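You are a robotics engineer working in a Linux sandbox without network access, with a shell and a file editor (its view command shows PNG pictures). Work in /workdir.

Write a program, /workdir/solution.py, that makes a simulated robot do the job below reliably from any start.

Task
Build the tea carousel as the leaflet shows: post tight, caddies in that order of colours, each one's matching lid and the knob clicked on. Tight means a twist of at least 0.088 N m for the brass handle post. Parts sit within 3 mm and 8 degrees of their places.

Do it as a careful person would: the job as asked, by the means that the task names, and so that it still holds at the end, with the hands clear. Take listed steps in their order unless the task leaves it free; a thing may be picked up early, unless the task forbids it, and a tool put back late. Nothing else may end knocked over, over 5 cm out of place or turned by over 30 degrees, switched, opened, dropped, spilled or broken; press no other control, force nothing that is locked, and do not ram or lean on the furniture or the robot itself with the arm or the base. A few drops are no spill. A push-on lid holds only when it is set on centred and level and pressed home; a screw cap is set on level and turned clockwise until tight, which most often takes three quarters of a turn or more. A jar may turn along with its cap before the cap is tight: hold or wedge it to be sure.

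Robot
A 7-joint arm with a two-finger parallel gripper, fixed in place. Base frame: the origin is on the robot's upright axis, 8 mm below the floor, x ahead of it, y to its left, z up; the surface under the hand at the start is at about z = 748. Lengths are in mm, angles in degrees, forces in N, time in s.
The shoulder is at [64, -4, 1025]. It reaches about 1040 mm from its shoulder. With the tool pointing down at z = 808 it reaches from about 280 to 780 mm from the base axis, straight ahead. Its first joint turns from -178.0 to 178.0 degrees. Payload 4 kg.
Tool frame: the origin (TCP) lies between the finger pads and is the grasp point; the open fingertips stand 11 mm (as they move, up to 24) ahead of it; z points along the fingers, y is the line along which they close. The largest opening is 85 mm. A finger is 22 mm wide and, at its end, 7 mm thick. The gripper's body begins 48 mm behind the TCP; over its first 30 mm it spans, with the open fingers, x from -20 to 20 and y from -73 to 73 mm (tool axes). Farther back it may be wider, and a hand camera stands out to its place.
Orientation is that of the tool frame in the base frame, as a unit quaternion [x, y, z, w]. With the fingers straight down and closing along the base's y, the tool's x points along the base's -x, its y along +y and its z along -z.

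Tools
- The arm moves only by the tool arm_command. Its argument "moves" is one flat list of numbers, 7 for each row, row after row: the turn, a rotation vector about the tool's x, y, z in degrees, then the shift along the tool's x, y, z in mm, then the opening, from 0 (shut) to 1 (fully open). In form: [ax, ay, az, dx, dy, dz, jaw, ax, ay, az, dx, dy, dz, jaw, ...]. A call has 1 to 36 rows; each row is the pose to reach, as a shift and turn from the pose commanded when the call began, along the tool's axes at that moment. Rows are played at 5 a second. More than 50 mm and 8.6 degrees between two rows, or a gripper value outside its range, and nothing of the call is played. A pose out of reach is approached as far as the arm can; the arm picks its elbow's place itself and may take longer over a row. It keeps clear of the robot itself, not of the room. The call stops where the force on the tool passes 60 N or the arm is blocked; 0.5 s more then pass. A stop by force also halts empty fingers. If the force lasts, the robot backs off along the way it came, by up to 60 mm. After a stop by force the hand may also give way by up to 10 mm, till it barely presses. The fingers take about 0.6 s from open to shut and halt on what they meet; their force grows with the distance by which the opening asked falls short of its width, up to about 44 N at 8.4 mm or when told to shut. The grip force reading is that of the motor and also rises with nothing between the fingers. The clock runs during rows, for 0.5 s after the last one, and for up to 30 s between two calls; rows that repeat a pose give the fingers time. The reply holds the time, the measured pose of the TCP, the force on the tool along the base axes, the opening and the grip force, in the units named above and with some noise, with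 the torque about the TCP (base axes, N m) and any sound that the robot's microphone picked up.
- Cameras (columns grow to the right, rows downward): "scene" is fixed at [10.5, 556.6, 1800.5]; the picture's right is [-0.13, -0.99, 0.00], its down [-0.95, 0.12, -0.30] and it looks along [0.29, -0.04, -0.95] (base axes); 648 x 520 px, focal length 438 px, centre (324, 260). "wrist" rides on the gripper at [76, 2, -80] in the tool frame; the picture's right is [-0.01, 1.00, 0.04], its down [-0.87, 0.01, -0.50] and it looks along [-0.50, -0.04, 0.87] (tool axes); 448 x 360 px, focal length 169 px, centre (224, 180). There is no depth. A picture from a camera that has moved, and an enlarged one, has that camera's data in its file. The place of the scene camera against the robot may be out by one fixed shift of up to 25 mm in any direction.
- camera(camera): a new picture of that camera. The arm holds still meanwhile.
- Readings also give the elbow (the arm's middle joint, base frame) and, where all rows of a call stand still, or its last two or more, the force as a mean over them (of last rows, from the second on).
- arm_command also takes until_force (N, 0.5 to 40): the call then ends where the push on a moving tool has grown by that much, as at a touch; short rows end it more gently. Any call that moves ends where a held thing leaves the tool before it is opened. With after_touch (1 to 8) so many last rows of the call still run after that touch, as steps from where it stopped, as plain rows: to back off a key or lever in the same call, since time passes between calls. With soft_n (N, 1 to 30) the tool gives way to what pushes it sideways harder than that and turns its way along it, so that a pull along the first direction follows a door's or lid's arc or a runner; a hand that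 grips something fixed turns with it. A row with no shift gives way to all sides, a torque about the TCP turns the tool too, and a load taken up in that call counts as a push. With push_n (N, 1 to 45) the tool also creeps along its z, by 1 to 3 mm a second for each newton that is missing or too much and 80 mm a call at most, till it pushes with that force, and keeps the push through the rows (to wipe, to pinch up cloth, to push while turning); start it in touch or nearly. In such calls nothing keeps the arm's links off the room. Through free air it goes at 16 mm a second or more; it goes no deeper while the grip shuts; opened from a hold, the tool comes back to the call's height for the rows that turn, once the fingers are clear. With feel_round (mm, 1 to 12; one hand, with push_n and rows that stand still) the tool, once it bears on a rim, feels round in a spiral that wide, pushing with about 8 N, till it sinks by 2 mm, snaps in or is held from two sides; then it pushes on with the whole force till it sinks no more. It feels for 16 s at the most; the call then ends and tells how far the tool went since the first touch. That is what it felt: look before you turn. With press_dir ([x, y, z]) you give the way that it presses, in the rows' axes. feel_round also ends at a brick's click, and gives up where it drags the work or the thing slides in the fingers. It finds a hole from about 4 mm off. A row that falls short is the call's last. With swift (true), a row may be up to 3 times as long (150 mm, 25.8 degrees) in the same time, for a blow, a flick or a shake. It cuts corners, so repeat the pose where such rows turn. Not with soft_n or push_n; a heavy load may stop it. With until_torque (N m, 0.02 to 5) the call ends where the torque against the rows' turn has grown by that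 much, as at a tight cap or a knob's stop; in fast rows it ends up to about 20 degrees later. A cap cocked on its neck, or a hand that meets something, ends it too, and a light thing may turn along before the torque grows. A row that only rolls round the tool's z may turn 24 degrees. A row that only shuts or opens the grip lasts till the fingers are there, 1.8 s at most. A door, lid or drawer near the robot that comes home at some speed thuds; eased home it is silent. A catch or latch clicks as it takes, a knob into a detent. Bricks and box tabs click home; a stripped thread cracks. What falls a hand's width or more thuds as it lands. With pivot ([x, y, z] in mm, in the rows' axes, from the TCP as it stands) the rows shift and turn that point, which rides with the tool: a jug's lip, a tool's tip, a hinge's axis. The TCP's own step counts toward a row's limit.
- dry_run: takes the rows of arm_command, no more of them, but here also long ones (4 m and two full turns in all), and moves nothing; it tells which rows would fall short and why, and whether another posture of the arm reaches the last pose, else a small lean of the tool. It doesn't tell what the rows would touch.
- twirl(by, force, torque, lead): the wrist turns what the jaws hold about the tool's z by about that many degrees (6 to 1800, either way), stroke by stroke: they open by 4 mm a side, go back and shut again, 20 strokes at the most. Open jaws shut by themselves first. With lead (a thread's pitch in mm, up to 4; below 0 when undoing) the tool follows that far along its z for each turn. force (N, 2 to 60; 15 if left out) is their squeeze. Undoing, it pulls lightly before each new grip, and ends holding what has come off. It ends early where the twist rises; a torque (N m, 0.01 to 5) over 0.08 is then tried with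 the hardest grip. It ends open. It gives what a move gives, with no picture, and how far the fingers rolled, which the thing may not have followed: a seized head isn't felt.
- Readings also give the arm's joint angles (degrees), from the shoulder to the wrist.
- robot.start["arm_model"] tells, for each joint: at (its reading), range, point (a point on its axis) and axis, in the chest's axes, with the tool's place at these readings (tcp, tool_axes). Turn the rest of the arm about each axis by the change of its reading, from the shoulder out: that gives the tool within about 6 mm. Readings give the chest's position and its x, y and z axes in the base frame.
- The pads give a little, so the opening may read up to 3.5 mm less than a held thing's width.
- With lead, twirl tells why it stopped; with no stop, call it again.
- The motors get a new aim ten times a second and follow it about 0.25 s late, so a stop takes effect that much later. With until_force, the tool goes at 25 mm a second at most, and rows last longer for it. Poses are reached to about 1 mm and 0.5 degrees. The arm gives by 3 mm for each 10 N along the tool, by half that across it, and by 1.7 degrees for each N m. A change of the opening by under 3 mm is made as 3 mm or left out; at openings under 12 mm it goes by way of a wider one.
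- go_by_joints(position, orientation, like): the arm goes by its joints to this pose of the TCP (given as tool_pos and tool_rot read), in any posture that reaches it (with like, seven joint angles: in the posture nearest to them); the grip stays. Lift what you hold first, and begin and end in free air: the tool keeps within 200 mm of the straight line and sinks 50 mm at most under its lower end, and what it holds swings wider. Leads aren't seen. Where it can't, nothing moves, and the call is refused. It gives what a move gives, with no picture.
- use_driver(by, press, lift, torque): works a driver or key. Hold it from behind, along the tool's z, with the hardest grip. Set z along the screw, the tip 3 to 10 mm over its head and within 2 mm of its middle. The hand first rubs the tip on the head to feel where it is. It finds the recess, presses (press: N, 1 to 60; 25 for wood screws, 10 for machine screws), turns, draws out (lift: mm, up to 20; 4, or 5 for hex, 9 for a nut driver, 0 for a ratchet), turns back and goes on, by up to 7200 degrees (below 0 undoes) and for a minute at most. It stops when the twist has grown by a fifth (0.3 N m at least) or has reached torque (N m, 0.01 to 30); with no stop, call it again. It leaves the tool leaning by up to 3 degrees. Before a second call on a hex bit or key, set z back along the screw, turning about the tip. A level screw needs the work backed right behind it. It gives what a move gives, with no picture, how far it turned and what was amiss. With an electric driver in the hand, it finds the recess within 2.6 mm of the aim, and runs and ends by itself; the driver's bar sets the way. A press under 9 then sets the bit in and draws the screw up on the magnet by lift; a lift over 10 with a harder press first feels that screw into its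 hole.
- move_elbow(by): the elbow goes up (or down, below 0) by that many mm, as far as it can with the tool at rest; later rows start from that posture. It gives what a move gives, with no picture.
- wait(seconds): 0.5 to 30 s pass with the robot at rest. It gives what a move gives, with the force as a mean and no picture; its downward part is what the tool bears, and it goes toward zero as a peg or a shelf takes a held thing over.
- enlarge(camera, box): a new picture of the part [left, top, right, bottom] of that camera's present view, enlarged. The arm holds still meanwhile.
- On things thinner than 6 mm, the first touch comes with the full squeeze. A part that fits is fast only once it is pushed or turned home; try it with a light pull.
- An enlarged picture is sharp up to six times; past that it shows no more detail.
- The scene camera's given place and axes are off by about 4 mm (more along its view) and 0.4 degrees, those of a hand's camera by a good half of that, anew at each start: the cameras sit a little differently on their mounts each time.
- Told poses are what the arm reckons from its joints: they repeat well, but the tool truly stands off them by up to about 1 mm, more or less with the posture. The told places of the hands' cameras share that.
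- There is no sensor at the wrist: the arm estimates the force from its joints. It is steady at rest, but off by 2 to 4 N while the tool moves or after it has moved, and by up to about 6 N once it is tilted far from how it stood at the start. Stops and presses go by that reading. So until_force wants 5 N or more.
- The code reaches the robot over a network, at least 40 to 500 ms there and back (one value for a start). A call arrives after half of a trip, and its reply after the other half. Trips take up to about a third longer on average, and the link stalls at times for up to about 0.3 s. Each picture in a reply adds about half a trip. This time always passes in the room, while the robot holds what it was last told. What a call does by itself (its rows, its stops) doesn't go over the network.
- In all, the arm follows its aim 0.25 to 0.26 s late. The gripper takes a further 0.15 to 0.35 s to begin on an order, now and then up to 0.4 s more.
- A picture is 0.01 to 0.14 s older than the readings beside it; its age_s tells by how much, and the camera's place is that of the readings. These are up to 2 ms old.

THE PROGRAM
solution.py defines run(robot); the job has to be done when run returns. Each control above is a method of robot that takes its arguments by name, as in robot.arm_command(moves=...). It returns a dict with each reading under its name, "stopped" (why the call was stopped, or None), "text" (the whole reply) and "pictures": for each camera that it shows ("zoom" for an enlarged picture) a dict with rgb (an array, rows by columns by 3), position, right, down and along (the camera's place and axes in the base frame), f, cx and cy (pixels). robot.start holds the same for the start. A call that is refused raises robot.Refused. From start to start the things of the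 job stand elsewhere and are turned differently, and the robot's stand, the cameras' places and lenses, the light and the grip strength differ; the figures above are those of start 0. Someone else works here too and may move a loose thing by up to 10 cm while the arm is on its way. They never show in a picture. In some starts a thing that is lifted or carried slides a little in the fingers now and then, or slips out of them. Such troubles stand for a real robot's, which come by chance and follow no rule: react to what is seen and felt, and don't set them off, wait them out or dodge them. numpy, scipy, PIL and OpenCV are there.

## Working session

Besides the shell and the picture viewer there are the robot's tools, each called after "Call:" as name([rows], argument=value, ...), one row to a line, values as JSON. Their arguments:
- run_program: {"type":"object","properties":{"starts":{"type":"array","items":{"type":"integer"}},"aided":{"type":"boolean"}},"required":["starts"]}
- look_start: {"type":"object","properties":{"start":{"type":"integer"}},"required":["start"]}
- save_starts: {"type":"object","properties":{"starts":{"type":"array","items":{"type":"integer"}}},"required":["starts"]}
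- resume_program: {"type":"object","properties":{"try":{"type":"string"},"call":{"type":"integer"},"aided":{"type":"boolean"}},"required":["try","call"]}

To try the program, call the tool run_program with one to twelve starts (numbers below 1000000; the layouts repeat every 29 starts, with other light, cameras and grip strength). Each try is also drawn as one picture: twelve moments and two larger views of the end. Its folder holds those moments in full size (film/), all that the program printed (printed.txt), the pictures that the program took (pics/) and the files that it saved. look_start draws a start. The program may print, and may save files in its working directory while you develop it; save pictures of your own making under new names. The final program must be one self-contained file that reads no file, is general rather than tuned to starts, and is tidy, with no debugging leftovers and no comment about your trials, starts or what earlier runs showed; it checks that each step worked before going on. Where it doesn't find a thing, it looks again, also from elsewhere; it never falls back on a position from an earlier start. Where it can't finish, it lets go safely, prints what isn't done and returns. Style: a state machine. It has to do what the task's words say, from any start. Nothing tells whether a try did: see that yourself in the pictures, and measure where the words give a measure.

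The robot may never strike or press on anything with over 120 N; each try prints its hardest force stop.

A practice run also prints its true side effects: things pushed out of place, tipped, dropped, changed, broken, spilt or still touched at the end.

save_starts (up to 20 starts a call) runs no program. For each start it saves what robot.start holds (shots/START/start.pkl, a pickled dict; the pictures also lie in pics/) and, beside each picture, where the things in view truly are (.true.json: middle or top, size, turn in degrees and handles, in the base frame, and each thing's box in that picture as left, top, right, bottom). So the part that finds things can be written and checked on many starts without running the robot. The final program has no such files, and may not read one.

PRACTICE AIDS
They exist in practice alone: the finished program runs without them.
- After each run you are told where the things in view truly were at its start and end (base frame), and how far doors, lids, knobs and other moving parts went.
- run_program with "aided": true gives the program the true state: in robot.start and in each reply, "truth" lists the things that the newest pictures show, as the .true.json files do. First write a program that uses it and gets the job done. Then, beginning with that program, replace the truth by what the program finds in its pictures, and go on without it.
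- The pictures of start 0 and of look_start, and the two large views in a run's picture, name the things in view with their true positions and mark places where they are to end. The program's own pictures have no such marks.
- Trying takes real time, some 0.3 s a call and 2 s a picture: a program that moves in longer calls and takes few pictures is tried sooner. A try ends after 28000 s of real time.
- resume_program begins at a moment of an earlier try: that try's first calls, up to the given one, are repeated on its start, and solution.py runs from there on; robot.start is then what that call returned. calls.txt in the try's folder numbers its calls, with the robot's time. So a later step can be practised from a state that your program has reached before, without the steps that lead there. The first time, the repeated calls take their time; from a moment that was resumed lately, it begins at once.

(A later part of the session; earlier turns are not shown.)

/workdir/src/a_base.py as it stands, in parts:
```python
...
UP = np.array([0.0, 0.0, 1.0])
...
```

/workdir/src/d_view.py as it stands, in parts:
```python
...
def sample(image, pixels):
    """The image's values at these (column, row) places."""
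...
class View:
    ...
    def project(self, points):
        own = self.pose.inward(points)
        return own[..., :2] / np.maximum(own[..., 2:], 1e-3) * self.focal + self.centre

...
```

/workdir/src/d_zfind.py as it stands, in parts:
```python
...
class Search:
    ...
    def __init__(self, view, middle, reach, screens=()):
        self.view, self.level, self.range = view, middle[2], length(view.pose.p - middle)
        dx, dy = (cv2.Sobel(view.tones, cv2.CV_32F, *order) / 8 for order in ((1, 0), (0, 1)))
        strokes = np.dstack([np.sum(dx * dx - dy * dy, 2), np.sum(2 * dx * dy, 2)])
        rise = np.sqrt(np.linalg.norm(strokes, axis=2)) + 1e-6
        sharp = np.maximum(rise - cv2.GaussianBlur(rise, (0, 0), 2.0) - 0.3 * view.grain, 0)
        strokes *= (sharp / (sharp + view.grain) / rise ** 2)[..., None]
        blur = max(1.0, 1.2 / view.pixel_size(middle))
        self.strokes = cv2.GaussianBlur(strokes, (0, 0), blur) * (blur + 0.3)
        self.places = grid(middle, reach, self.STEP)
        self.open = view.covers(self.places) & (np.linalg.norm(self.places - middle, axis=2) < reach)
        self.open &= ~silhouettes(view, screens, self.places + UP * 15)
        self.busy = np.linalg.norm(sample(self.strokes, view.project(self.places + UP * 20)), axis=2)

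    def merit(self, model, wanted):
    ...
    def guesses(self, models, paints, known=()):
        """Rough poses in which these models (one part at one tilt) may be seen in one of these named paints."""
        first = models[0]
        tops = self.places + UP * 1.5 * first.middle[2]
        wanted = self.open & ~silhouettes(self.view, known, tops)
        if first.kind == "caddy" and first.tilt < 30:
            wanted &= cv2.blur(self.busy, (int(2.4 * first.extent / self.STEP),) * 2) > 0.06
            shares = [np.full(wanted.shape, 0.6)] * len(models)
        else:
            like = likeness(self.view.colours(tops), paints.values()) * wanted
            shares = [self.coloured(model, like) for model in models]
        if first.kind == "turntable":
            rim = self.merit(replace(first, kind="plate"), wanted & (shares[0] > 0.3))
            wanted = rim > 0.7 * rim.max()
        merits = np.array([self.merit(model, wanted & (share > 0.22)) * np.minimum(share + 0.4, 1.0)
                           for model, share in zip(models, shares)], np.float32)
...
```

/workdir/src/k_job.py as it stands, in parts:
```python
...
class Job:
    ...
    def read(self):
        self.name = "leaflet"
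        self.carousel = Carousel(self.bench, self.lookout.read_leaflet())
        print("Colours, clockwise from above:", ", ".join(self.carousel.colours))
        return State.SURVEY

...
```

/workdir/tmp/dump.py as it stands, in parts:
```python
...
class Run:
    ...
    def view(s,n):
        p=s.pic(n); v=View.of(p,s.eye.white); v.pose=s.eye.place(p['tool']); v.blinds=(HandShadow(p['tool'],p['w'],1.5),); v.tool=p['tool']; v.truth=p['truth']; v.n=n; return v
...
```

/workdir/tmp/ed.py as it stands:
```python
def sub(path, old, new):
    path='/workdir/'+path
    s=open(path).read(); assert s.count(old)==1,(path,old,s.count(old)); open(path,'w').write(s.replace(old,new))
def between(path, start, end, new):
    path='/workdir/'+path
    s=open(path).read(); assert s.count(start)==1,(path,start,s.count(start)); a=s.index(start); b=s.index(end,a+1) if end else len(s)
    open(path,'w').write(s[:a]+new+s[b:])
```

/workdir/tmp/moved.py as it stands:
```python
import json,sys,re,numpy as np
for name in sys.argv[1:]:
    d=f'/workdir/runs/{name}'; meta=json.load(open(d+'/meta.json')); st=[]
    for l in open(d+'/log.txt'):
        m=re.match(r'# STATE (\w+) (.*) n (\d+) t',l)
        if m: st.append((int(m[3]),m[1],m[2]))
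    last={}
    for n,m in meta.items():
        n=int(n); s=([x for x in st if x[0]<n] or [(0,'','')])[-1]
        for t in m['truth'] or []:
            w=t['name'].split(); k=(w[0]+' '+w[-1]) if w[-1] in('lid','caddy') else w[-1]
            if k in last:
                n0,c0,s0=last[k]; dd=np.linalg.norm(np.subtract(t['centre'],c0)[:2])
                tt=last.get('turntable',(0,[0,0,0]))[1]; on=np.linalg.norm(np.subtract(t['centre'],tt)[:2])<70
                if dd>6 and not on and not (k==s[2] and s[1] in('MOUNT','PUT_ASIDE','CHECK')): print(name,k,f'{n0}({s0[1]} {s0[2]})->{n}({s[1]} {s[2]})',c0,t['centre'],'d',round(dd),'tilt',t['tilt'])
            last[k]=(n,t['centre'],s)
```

```bash
cd /workdir && cat > tmp/e.py <<'E'
exec(open('/workdir/tmp/ed.py').read())
sub('src/d_zfind.py','''            wanted &= cv2.blur(self.busy, (int(2.4 * first.extent / self.STEP),) * 2) > 0.06
''','')
sub('src/d_zfind.py','''        self.busy = np.linalg.norm(sample(self.strokes, view.project(self.places + UP * 20)), axis=2)
''','')
E
python3 tmp/e.py; cat tmp/say; tmp/say 016_start8 | tail -n 95 | cut -c1-150
```

```text
#!/bin/bash
# usage: say run_start [regex]
grep '^#' /workdir/runs/$1/log.txt | grep -E "${2:-.}" | sed -e 's/^# //' -e 's/, /,/g' -e 's/| [a-z ]* \[/|[/' -e 's/np.float64//g' -e 's/STATE //'
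CHOOSE knob n 308 t 720.1 real 1157
PICK red caddy n 308 t 720.1 real 1157
plan inf None
plan inf None
plan 2.2 (((-105.0),0),15,57)
plan 3.7 (((45.0),0),45,57)
refit 310 red caddy [669.1,454.4,761.0] t89.9 q0.66 e269 d [-0.7,-0.0,-0.2] |[-0.1,0.1,-1.0] t90
SETBACK PICK red caddy the arm fell short of its aim
RECOVER red caddy n 315 t 741.5 real 1174
id 320 g0.66 t89 -> red caddy [666.4,451.4,761.1] t90.1 q0.61 e203 d 13.7 |[0.2,0.2,-1.0] t90
id 322 g0.61 t90 -> red caddy [666.7,451.2,761.4] t90.1 q0.59 e198 d 0.6 |[0.5,-0.2,-0.7] t90
follow 324 turntable [405.9,528.8,776.9] t0.0 q0.71 e1555 d [-0.1,0.2,-0.0] spin 0.0 |[-0.1,-0.2,0.1] t0
SEARCH red caddy n 324 t 763.7 real 1191
CHOOSE red caddy n 336 t 776.5 real 1207
PICK red caddy n 336 t 776.5 real 1207
plan inf None
plan inf None
plan 5.0 (((-105.0),0),15,57)
plan 3.7 (((-45.0),0),45,57)
refit 339 red caddy [666.2,450.9,760.7] t89.8 q0.66 e273 d [-0.5,-0.2,-0.7] |[0.0,-0.4,-1.2] t90
refit 344 red caddy [666.2,450.4,786.0] t89.8 q0.68 e252 d [0.3,0.2,0.2] |[-0.0,0.1,-0.9] t90
PUT_ASIDE red caddy n 344 t 797.9 real 1227
SETBACK PUT_ASIDE red caddy stopped in row 5: the held thing left the tool; the commanded pose is now the measured one
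RECOVER red caddy n 345 t 800.6 real 1230
id 350 g0.68 t90 -> red caddy [687.9,475.4,802.3] t137.4 q0.41 e33 d 34.4 |[-7.6,-31.3,18.0] t90
id 352 g0.41 t137 -> red caddy [692.1,498.0,761.8] t89.1 q0.65 e235 d 37.4 |[0.2,0.7,0.3] t90
follow 355 turntable [406.1,528.8,776.9] t0.0 q0.71 e1549 d [0.2,0.0,0.0] spin -0.0 |[0.1,-0.2,0.1] t0
SEARCH red caddy n 355 t 831.4 real 1256
CHOOSE red caddy n 367 t 844.1 real 1268
PICK red caddy n 367 t 844.1 real 1268
plan inf None
plan inf None
plan 4.5 (((105.0),2),22,57)
plan 3.7 (((45.0),0),45,57)
refit 370 red caddy [691.9,498.5,761.3] t89.9 q0.67 e217 d [-0.1,0.5,-0.5] |[0.4,1.1,-0.7] t90
refit 375 red caddy [692.3,498.9,786.6] t90.3 q0.78 e204 d [0.0,0.7,0.4] |[0.7,1.5,-0.5] t90
PUT_ASIDE red caddy n 375 t 868.4 real 1285
id 383 g0.78 t90 -> red caddy [196.1,657.1,770.4] t89.4 q0.67 e241 d 1.2 |[-0.1,-0.0,-0.3] t90
id 385 g0.67 t89 -> red caddy [195.9,656.8,770.2] t90.0 q0.65 e224 d 0.6 |[-0.3,-0.3,-0.8] t90
CHOOSE red caddy n 385 t 896.1 real 1316
PICK red caddy n 385 t 896.1 real 1316
plan inf None
plan 3.7 (((45.0),0),45,57)
plan 2.1 (((0.0),0),0,57)
refit 387 red caddy [196.2,656.8,769.8] t89.4 q0.64 e219 d [0.3,0.1,-0.5] |[-0.0,-0.2,-0.9] t90
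refit 392 red caddy [195.5,657.5,793.8] t88.5 q0.58 e166 d [-0.4,0.5,-0.3] |[-0.7,-0.6,-0.4] t90
PUT_ASIDE red caddy n 392 t 915.9 real 1338
SETBACK PUT_ASIDE red caddy stopped in row 18: the held thing left the tool; the commanded pose is now the measured one
RECOVER red caddy n 393 t 920.7 real 1343
id 398 g0.58 t43 -> white caddy [159.5,629.9,808.6] t140.6 q0.06 e-90 d 3.0 | nothing
follow 400 turntable [406.0,528.4,776.9] t0.0 q0.71 e1549 d [-0.0,-0.4,0.0] spin -0.0 |[0.0,-0.6,0.1] t0
SEARCH red caddy n 400 t 935.5 real 1359
id 415 g0.67 t90 -> red caddy [469.8,748.5,762.5] t90.1 q0.71 e258 d 6.7 |[-0.2,0.5,0.5] t90
id 417 g0.71 t90 -> red caddy [470.1,749.0,761.6] t90.1 q0.63 e276 d 1.1 |[0.0,0.9,-0.5] t90
CHOOSE red caddy n 417 t 976.0 real 1404
PICK red caddy n 417 t 976.0 real 1404
plan inf None
plan inf None
plan inf None
SETBACK PICK red caddy there is no way to grip the red caddy
RECOVER red caddy n 417 t 976.0 real 1408
id 422 g0.63 t90 -> red caddy [469.7,749.4,760.6] t89.6 q0.63 e277 d 0.9 |[-0.4,1.2,-1.2] t90
id 424 g0.63 t90 -> red caddy [469.9,748.6,762.3] t90.1 q0.70 e253 d 1.7 |[-0.1,0.5,0.3] t90
follow 427 turntable [406.1,528.6,776.8] t0.0 q0.71 e1571 d [0.0,0.2,-0.1] spin -0.0 |[0.1,-0.4,0.0] t0
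SEARCH red caddy n 427 t 998.5 real 1422
CHOOSE red caddy n 439 t 1011.3 real 1434
PICK red caddy n 439 t 1011.3 real 1434
plan inf None
plan inf None
plan inf None
SETBACK PICK red caddy there is no way to grip the red caddy
RECOVER red caddy n 439 t 1011.3 real 1437
id 445 g0.70 t90 -> red caddy [470.1,748.4,762.4] t90.1 q0.70 e255 d 0.2 |[0.1,0.4,0.4] t90
id 447 g0.70 t90 -> red caddy [469.6,749.0,760.7] t89.5 q0.63 e276 d 1.6 |[-0.5,0.9,-1.1] t90
follow 449 turntable [406.3,528.7,776.9] t0.0 q0.68 e1506 d [0.2,0.0,0.1] spin -0.0 |[0.3,-0.3,0.2] t0
SEARCH red caddy n 449 t 1038.5 real 1454
CHOOSE red caddy n 462 t 1054.5 real 1468
PICK red caddy n 462 t 1054.5 real 1468
plan inf None
plan inf None
plan inf None
SETBACK PICK red caddy there is no way to grip the red caddy
RECOVER red caddy n 462 t 1054.5 real 1469
id 468 g0.63 t89 -> red caddy [470.0,748.9,762.5] t90.1 q0.71 e262 d 1.5 |[-0.0,0.8,0.4] t90
id 470 g0.71 t90 -> red caddy [469.5,749.1,761.2] t89.9 q0.63 e275 d 1.3 |[-0.6,0.9,-0.8] t90
follow 472 turntable [406.2,528.6,776.7] t0.0 q0.68 e1497 d [-0.1,-0.0,-0.2] spin -0.0 |[0.2,-0.4,-0.1] t0
SEARCH red caddy n 472 t 1081.4 real 1486
CHOOSE red caddy n 484 t 1096.6 real 1501
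PICK red caddy n 484 t 1096.6 real 1501
plan inf None
plan inf None
plan inf None
SETBACK PICK red caddy there is no way to grip the red caddy
RETIRE red caddy n 484 t 1096.6 real 1505
END real 1510
```

```bash
cd /workdir && tmp/calls 016_start8 308 318 210; tmp/calls 016_start8 337 346 210; tmp/calls 016_start8 386 394 210; python3 tmp/moved.py 016_start8 016_start2 016_start0 | cut -c1-200; tmp/say 016_start8 'red caddy' | head -5; python3 tmp/dump.py 016_start8 3 310 320 339 344 392 417
```

```text
309 m24} t 729.4 p [691.6,471.5,844.5] F [1.79,1.05,0.34] Mz -0.11 w 57.1 0.0 q [30,73,-40,24,40,73,-7] 
311 m19,uf7.0} t 734.3 p [691.2,471.6,769.8] F [1.05,0.08,0.86] Mz 0.02 w 57.1 0.0 q [29,77,-38,30,40,65,-10] 
312 m3} t 735.6 p [691.2,471.5,771.2] F [1.31,-0.14,-0.59] Mz -0.02 w 57.1 0.1 q [28,77,-40,31,43,64,-11] 
313 m3} t 737.5 p [691.3,471.5,771.7] F [1.54,-0.34,-0.96] Mz -0.05 w 43.9 71.2 q [28,77,-40,31,43,64,-11] 
314 m6} t 740.0 p [692.6,473.5,810.0] F [0.46,-0.16,7.72] Mz -0.01 w 0.0 61.7 q [29,74,-40,29,42,67,-10] 
315 m4} t 741.5 p [692.6,473.3,809.9] F [-2.06,-2.34,25.16] Mz 0.12 w 0.0 61.7 q [29,74,-40,30,42,66,-10] 
316 m4} t 743.0 p [692.6,473.3,809.9] F [-2.06,-2.24,25.27] Mz 0.08 w 0.0 61.3 q [29,74,-40,30,42,66,-10] 
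317 m3} t 745.9 p [692.1,473.3,810.1] F [0.71,0.4,-0.39] Mz -0.09 w 6.1 0.1 q [28,74,-40,31,41,66,-10] 
318 m8} t 748.2 p [690.0,470.0,831.8] F [1.83,-0.25,-0.89] Mz -0.17 w 6.1 0.0 q [30,73,-39,26,40,71,-8] 
337 m20} t 786.5 p [687.3,469.3,844.2] F [-0.12,0.66,-1.01] Mz -0.14 w 58.1 0.0 q [29,72,-41,27,41,72,-8] 
338 m3} t 787.8 p [688.8,467.8,844.3] F [-0.34,0.16,-1.15] Mz -0.18 w 58.1 0.1 q [29,72,-41,26,41,72,-9] 
340 m19,uf7.0} t 792.8 p [687.6,468.1,770.6] F [1.26,-0.14,0.08] Mz 0.06 w 58.1 0.1 q [28,76,-41,33,44,64,-12] 
341 m3} t 794.1 p [688.8,468.4,770.9] F [0.72,0.57,-0.1] Mz -0.14 w 58.1 0.1 q [27,76,-42,33,44,63,-12] 
342 m3} t 796.0 p [689.0,468.8,770.5] F [1.09,0.53,-0.47] Mz -0.06 w 43.9 71.3 q [27,76,-41,34,44,63,-12] 
343 m6} t 797.9 p [688.7,468.0,795.6] F [0.95,0.47,-1.42] Mz -0.09 w 43.9 70.6 q [27,74,-41,33,43,65,-11] 
345 m36} t 800.6 p [679.9,462.4,944.3] F [1.2,-1.4,-0.9] Mz 0.06 w 0.0 57.4 q [31,67,-41,20,39,82,-6] [stopped in row 5: the held thing left the tool; the commanded pose is now the measured one]
346 m4} t 802.1 p [679.9,462.3,944.0] F [1.23,-1.0,-1.46] Mz 0.06 w 0.0 57.4 q [31,67,-41,19,39,83,-6] 
386 m16} t 905.7 p [159.7,646.8,844.0] F [3.13,1.24,0.37] Mz -0.14 w 57.1 0.0 q [99,56,-2,72,55,62,-117] 
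388 m18,uf7.0} t 910.5 p [160.6,646.8,777.0] F [2.41,0.64,0.86] Mz 0.06 w 57.1 0.0 q [100,63,-2,71,58,58,-122] 
389 m3} t 911.8 p [160.6,646.9,777.3] F [2.76,0.82,0.38] Mz -0.11 w 57.1 0.1 q [99,63,-2,71,57,58,-122] 
390 m3} t 914.0 p [160.6,647.6,777.7] F [3.21,0.41,-0.03] Mz -0.12 w 43.9 72.3 q [99,63,-2,71,57,58,-122] 
391 m6} t 915.9 p [160.3,647.8,802.2] F [3.35,-0.16,-1.22] Mz -0.06 w 43.9 72.3 q [99,60,-2,71,56,60,-120] 
393 m31} t 920.7 p [158.9,648.5,872.4] F [3.4,-0.7,-0.3] Mz 0.1 w 21.8 3.1 q [92,61,-19,58,62,81,-2] [heard: thud,stopped in row 18: the held thing left the tool; the commanded pose is now the measured one]
394 m4} t 922.2 p [158.9,648.4,872.3] F [3.43,-0.72,-0.34] Mz 0.09 w 0.0 57.4 q [92,61,-19,58,62,81,-2] 
016_start8 red caddy 344(PICK red caddy)->350(RECOVER red caddy) [690.0, 469.0, 787.0] [698.0, 527.0, 762.0] d 59 tilt 90
016_start8 red caddy 392(PICK red caddy)->398(RECOVER red caddy) [167.0, 650.0, 795.0] [487.0, 723.0, 762.0] d 328 tilt 90
016_start2 red caddy 390(PICK red caddy)->396(RECOVER red caddy) [603.0, 360.0, 786.0] [599.0, 319.0, 753.0] d 41 tilt 90
016_start0 post 132(PICK post)->140(RECOVER post) [103.0, 623.0, 768.0] [94.0, 618.0, 768.0] d 10 tilt 95
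id 54 g0.78 t0 -> red lid [466.9,172.1,748.5] t0.3 q0.72 e175 d 3.8 |[-0.0,0.1,-0.7] t0
id 75 g0.48 t18 -> red caddy [669.6,455.6,760.8] t90.3 q0.64 e211 d 41.1 |[0.4,1.3,-1.3] t90
id 77 g0.64 t90 -> red caddy [669.8,454.4,761.1] t90.1 q0.59 e196 d 1.2 |[0.6,0.1,-0.9] t90
PICK red caddy n 308 t 720.1 real 1157
refit 310 red caddy [669.1,454.4,761.0] t89.9 q0.66 e269 d [-0.7,-0.0,-0.2] |[-0.1,0.1,-1.0] t90
```

View /workdir/tmp/a.png

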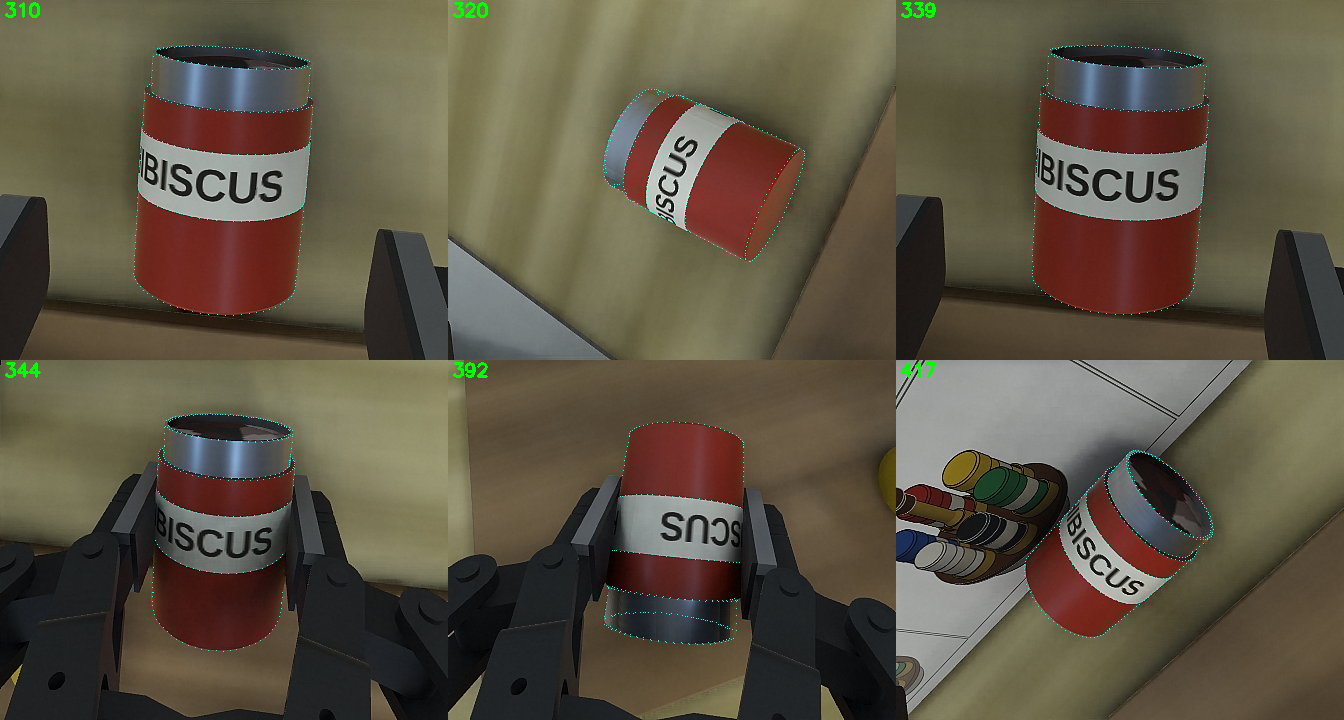

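View /workdir/runs/016_start8/film.png

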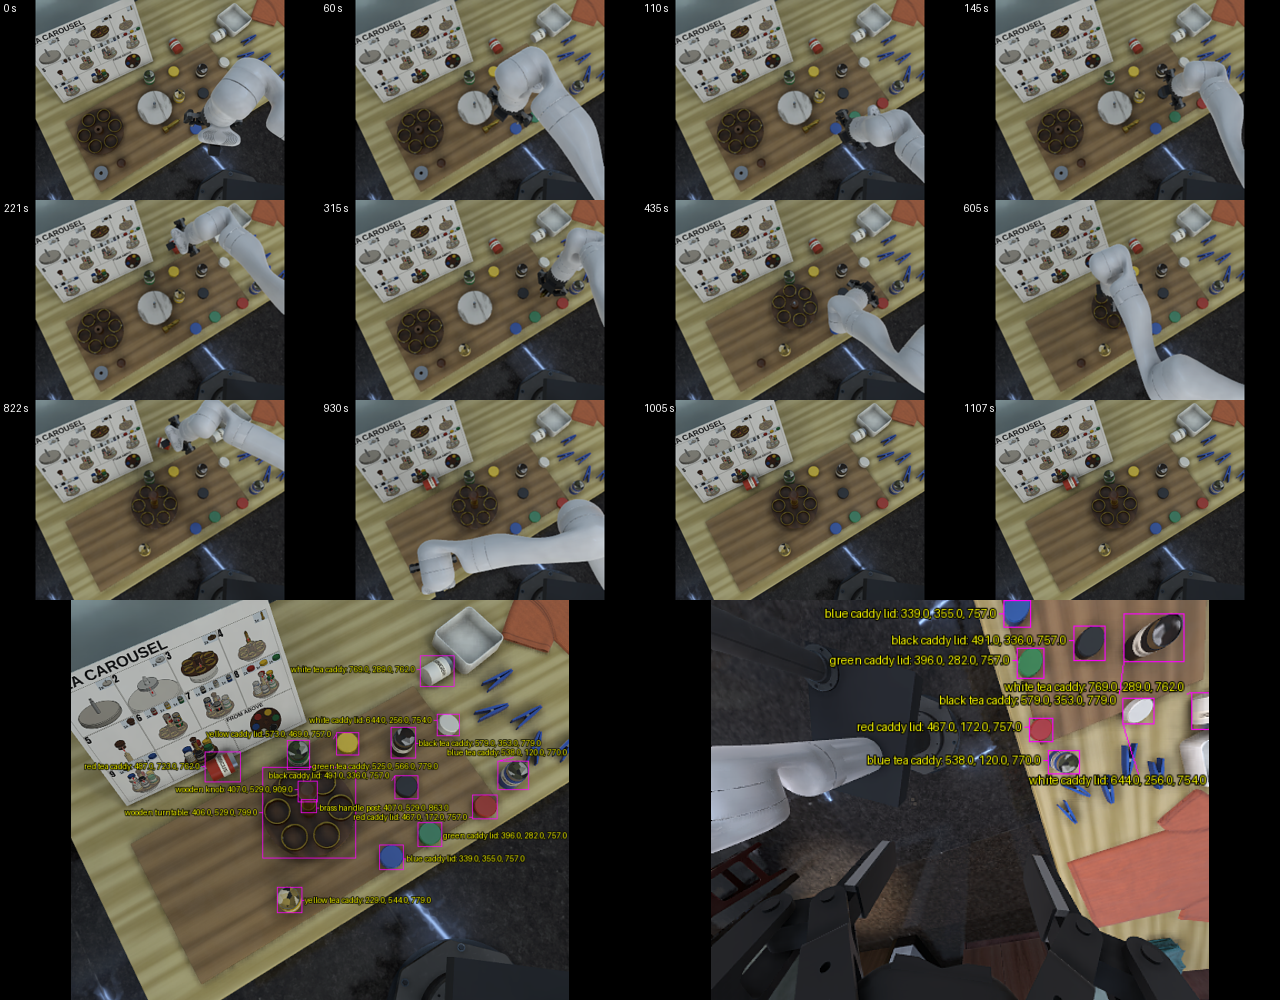

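```bash
cd /workdir && tmp/say 016_start0 | awk '/PICK post/{f=1} /SCREW/{f=0} f' | cut -c1-150 | grep -v -E '^(CHOOSE|SEARCH|follow)' | head -60; grep -n "stopped" runs/016_start0/log.txt | head -8 | cut -c1-330
```

```text
PICK post n 114 t 246.0 real 407
plan inf None
plan inf None
plan 1.1 (((-97.5),2),1,32)
plan 4.2 (((-52.5),13),42,32)
refit 116 post [51.9,547.0,767.7] t95.4 q0.55 e121 d [0.8,-1.7,-1.6] |[-2.0,-2.4,-3.8] t95
refit 121 post [51.6,547.5,793.6] t96.4 q0.64 e107 d [-0.5,1.0,1.8] |[-1.6,-0.8,-2.6] t95
PUT_ASIDE post n 121 t 265.5 real 436
id 128 g0.64 t95 -> post [139.5,636.4,768.9] t96.7 q0.64 e157 d 0.9 |[1.5,0.2,-3.5] t95
id 130 g0.64 t97 -> post [137.9,635.3,769.4] t94.8 q0.57 e109 d 2.7 |[-0.2,-0.9,-1.8] t95
PICK post n 130 t 289.8 real 468
plan inf None
plan 4.2 (((-52.5),6),42,32)
plan 0.9 (((0.0),0),0,32)
plan 1.1 (((90.0),10),5,32)
plan 4.2 (((-52.5),13),42,32)
refit 132 post [140.0,636.1,770.3] t95.4 q0.70 e189 d [2.1,0.8,0.9] |[1.9,-0.2,-1.3] t95
SETBACK PICK post stopped in row 6: the held thing left the tool; the commanded pose is now the measured one
RECOVER post n 135 t 309.6 real 508
id 140 g0.70 t95 -> post [129.8,631.0,769.0] t96.1 q0.60 e141 d 12.4 |[0.5,0.6,-3.0] t95
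id 142 g0.60 t96 -> post [128.6,629.8,769.3] t95.0 q0.57 e111 d 2.0 |[-0.7,-0.7,-2.0] t95
PICK post n 156 t 343.7 real 542
plan inf None
plan 7.2 (((-52.5),13),43,32)
plan 0.9 (((0.0),0),0,32)
plan 4.1 (((97.5),2),2,32)
plan 4.2 (((52.5),13),42,32)
refit 158 post [128.3,630.7,768.8] t94.9 q0.54 e111 d [-0.3,0.9,-0.5] |[-1.0,0.2,-2.4] t95
refit 163 post [128.0,630.9,794.1] t94.7 q0.62 e119 d [-0.3,0.4,0.2] |[-1.4,-0.4,-2.0] t95
PUT_ASIDE post n 163 t 367.2 real 567
id 170 g0.62 t95 -> post [169.8,653.5,767.0] t94.1 q0.57 e122 d 2.9 |[-1.5,-0.2,-3.7] t95
id 172 g0.57 t94 -> post [170.9,652.2,767.5] t94.0 q0.60 e129 d 1.6 |[-0.5,-1.2,-3.1] t95
PICK post n 172 t 387.8 real 595
plan inf None
plan 4.1 (((-52.5),13),41,32)
plan 0.9 (((0.0),0),0,32)
plan 1.1 (((90.0),10),4,32)
plan 4.2 (((52.5),13),42,32)
refit 174 post [173.3,653.5,769.4] t94.9 q0.69 e186 d [2.3,1.4,1.9] |[2.0,-0.2,-1.8] t95
PICK post n 174 t 398.3 real 606
plan inf None
plan 4.2 (((52.5),13),42,32)
plan 0.9 (((0.0),0),0,32)
plan 1.1 (((97.5),11),3,32)
plan 4.2 (((52.5),13),42,32)
refit 176 post [173.5,654.0,764.3] t96.3 q0.55 e93 d [0.2,0.5,-5.0] |[2.3,0.4,-7.8] t95
PICK post n 176 t 410.5 real 621
plan inf None
plan 4.3 (((52.5),13),44,32)
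plan 0.9 (((0.0),0),0,32)
plan 1.1 (((97.5),2),1,32)
plan 4.2 (((52.5),13),42,32)
refit 178 post [173.6,654.2,764.5] t96.4 q0.55 e95 d [0.1,0.2,0.2] |[2.4,0.6,-7.7] t95
SETBACK PICK post the fingers met something beside the post
RECOVER post n 180 t 424.5 real 644
id 185 g0.55 t96 -> post [169.5,653.3,766.8] t94.1 q0.56 e118 d 5.7 |[-1.8,-0.4,-3.9] t95
id 187 g0.56 t94 -> post [171.0,652.1,767.9] t94.1 q0.57 e120 d 2.0 |[-0.4,-1.4,-2.8] t95
PICK post n 201 t 456.4 real 680
plan inf None
plan 7.1 (((-45.0),13),49,32)
118:89 arm_c {'moves': 21, 'until_force': 7.0} t 194.1 p [368.4, 582.4, 797.1] F [-2.0, -2.12, 6.05] M [0.15, -0.19, 0.14] w 48.4 43.5 q [62, 62, 2, 50, -2, 69, -2] ["stopped in row 21: the force on the tool changed by as much as was asked; the commanded pose now lies on the row's line, as far along as the tool got"]
174:123 arm_c {'moves': 23, 'until_force': 7.0} t 277.1 p [97.7, 621.9, 782.3] F [-1.1, -0.3, 1.3] M [0.21, -0.24, 0.32] w 20.4 43.7 q [70, 64, -37, 60, 32, 66, 98] ["stopped in row 20: the force on the tool changed by as much as was asked; the commanded pose now lies on the row's line, as far along as the tool got"]
175:124 arm_c {'moves': 7, 'until_force': 7.0} t 278.7 p [98.4, 621.7, 782.5] F [-0.7, -0.2, 1.0] M [0.13, -0.15, 0.29] w 20.4 43.7 q [70, 64, -37, 61, 32, 66, 98] ["stopped in row 4: the force on the tool changed by as much as was asked; the commanded pose now lies on the row's line, as far along as the tool got"]
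196:135 arm_c {'moves': 6} t 309.6 p [88.1, 616.4, 809.4] F [0.44, -1.38, -1.01] M [0.24, -0.1, -0.07] w 0.0 34.9 q [101, 56, -11, 80, 63, 62, 53] ['stopped in row 6: the held thing left the tool; the commanded pose is now the measured one']
197:# SETBACK PICK post stopped in row 6: the held thing left the tool; the commanded pose is now the measured one
242:165 arm_c {'moves': 23, 'until_force': 7.0} t 375.3 p [130.1, 636.2, 783.8] F [-0.2, -1.1, 1.9] M [0.05, -0.09, 0.17] w 20.0 43.7 q [82, 60, 0, 57, -2, 64, -63] ["stopped in row 20: the force on the tool changed by as much as was asked; the commanded pose now lies on the row's line, as far along as the tool got"]
243:166 arm_c {'moves': 8, 'until_force': 7.0} t 376.9 p [130.2, 636.2, 783.8] F [-0.6, -0.9, 1.9] M [0.02, -0.15, 0.18] w 20.0 43.5 q [83, 60, 0, 56, -2, 65, -63] ["stopped in row 5: the force on the tool changed by as much as was asked; the commanded pose now lies on the row's line, as far along as the tool got"]
282:179 arm_c {'moves': 19, 'until_force': 7.0} t 423.0 p [123.4, 637.0, 781.0] F [-1.1, -2.5, 1.6] M [0.2, 0.02, 0.21] w 32.0 0.0 q [109, 60, 10, 77, 48, 50, -119] ["stopped in row 18: the force on the tool changed by as much as was asked; the commanded pose now lies on the row's line, as far along as the tool got"]
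```

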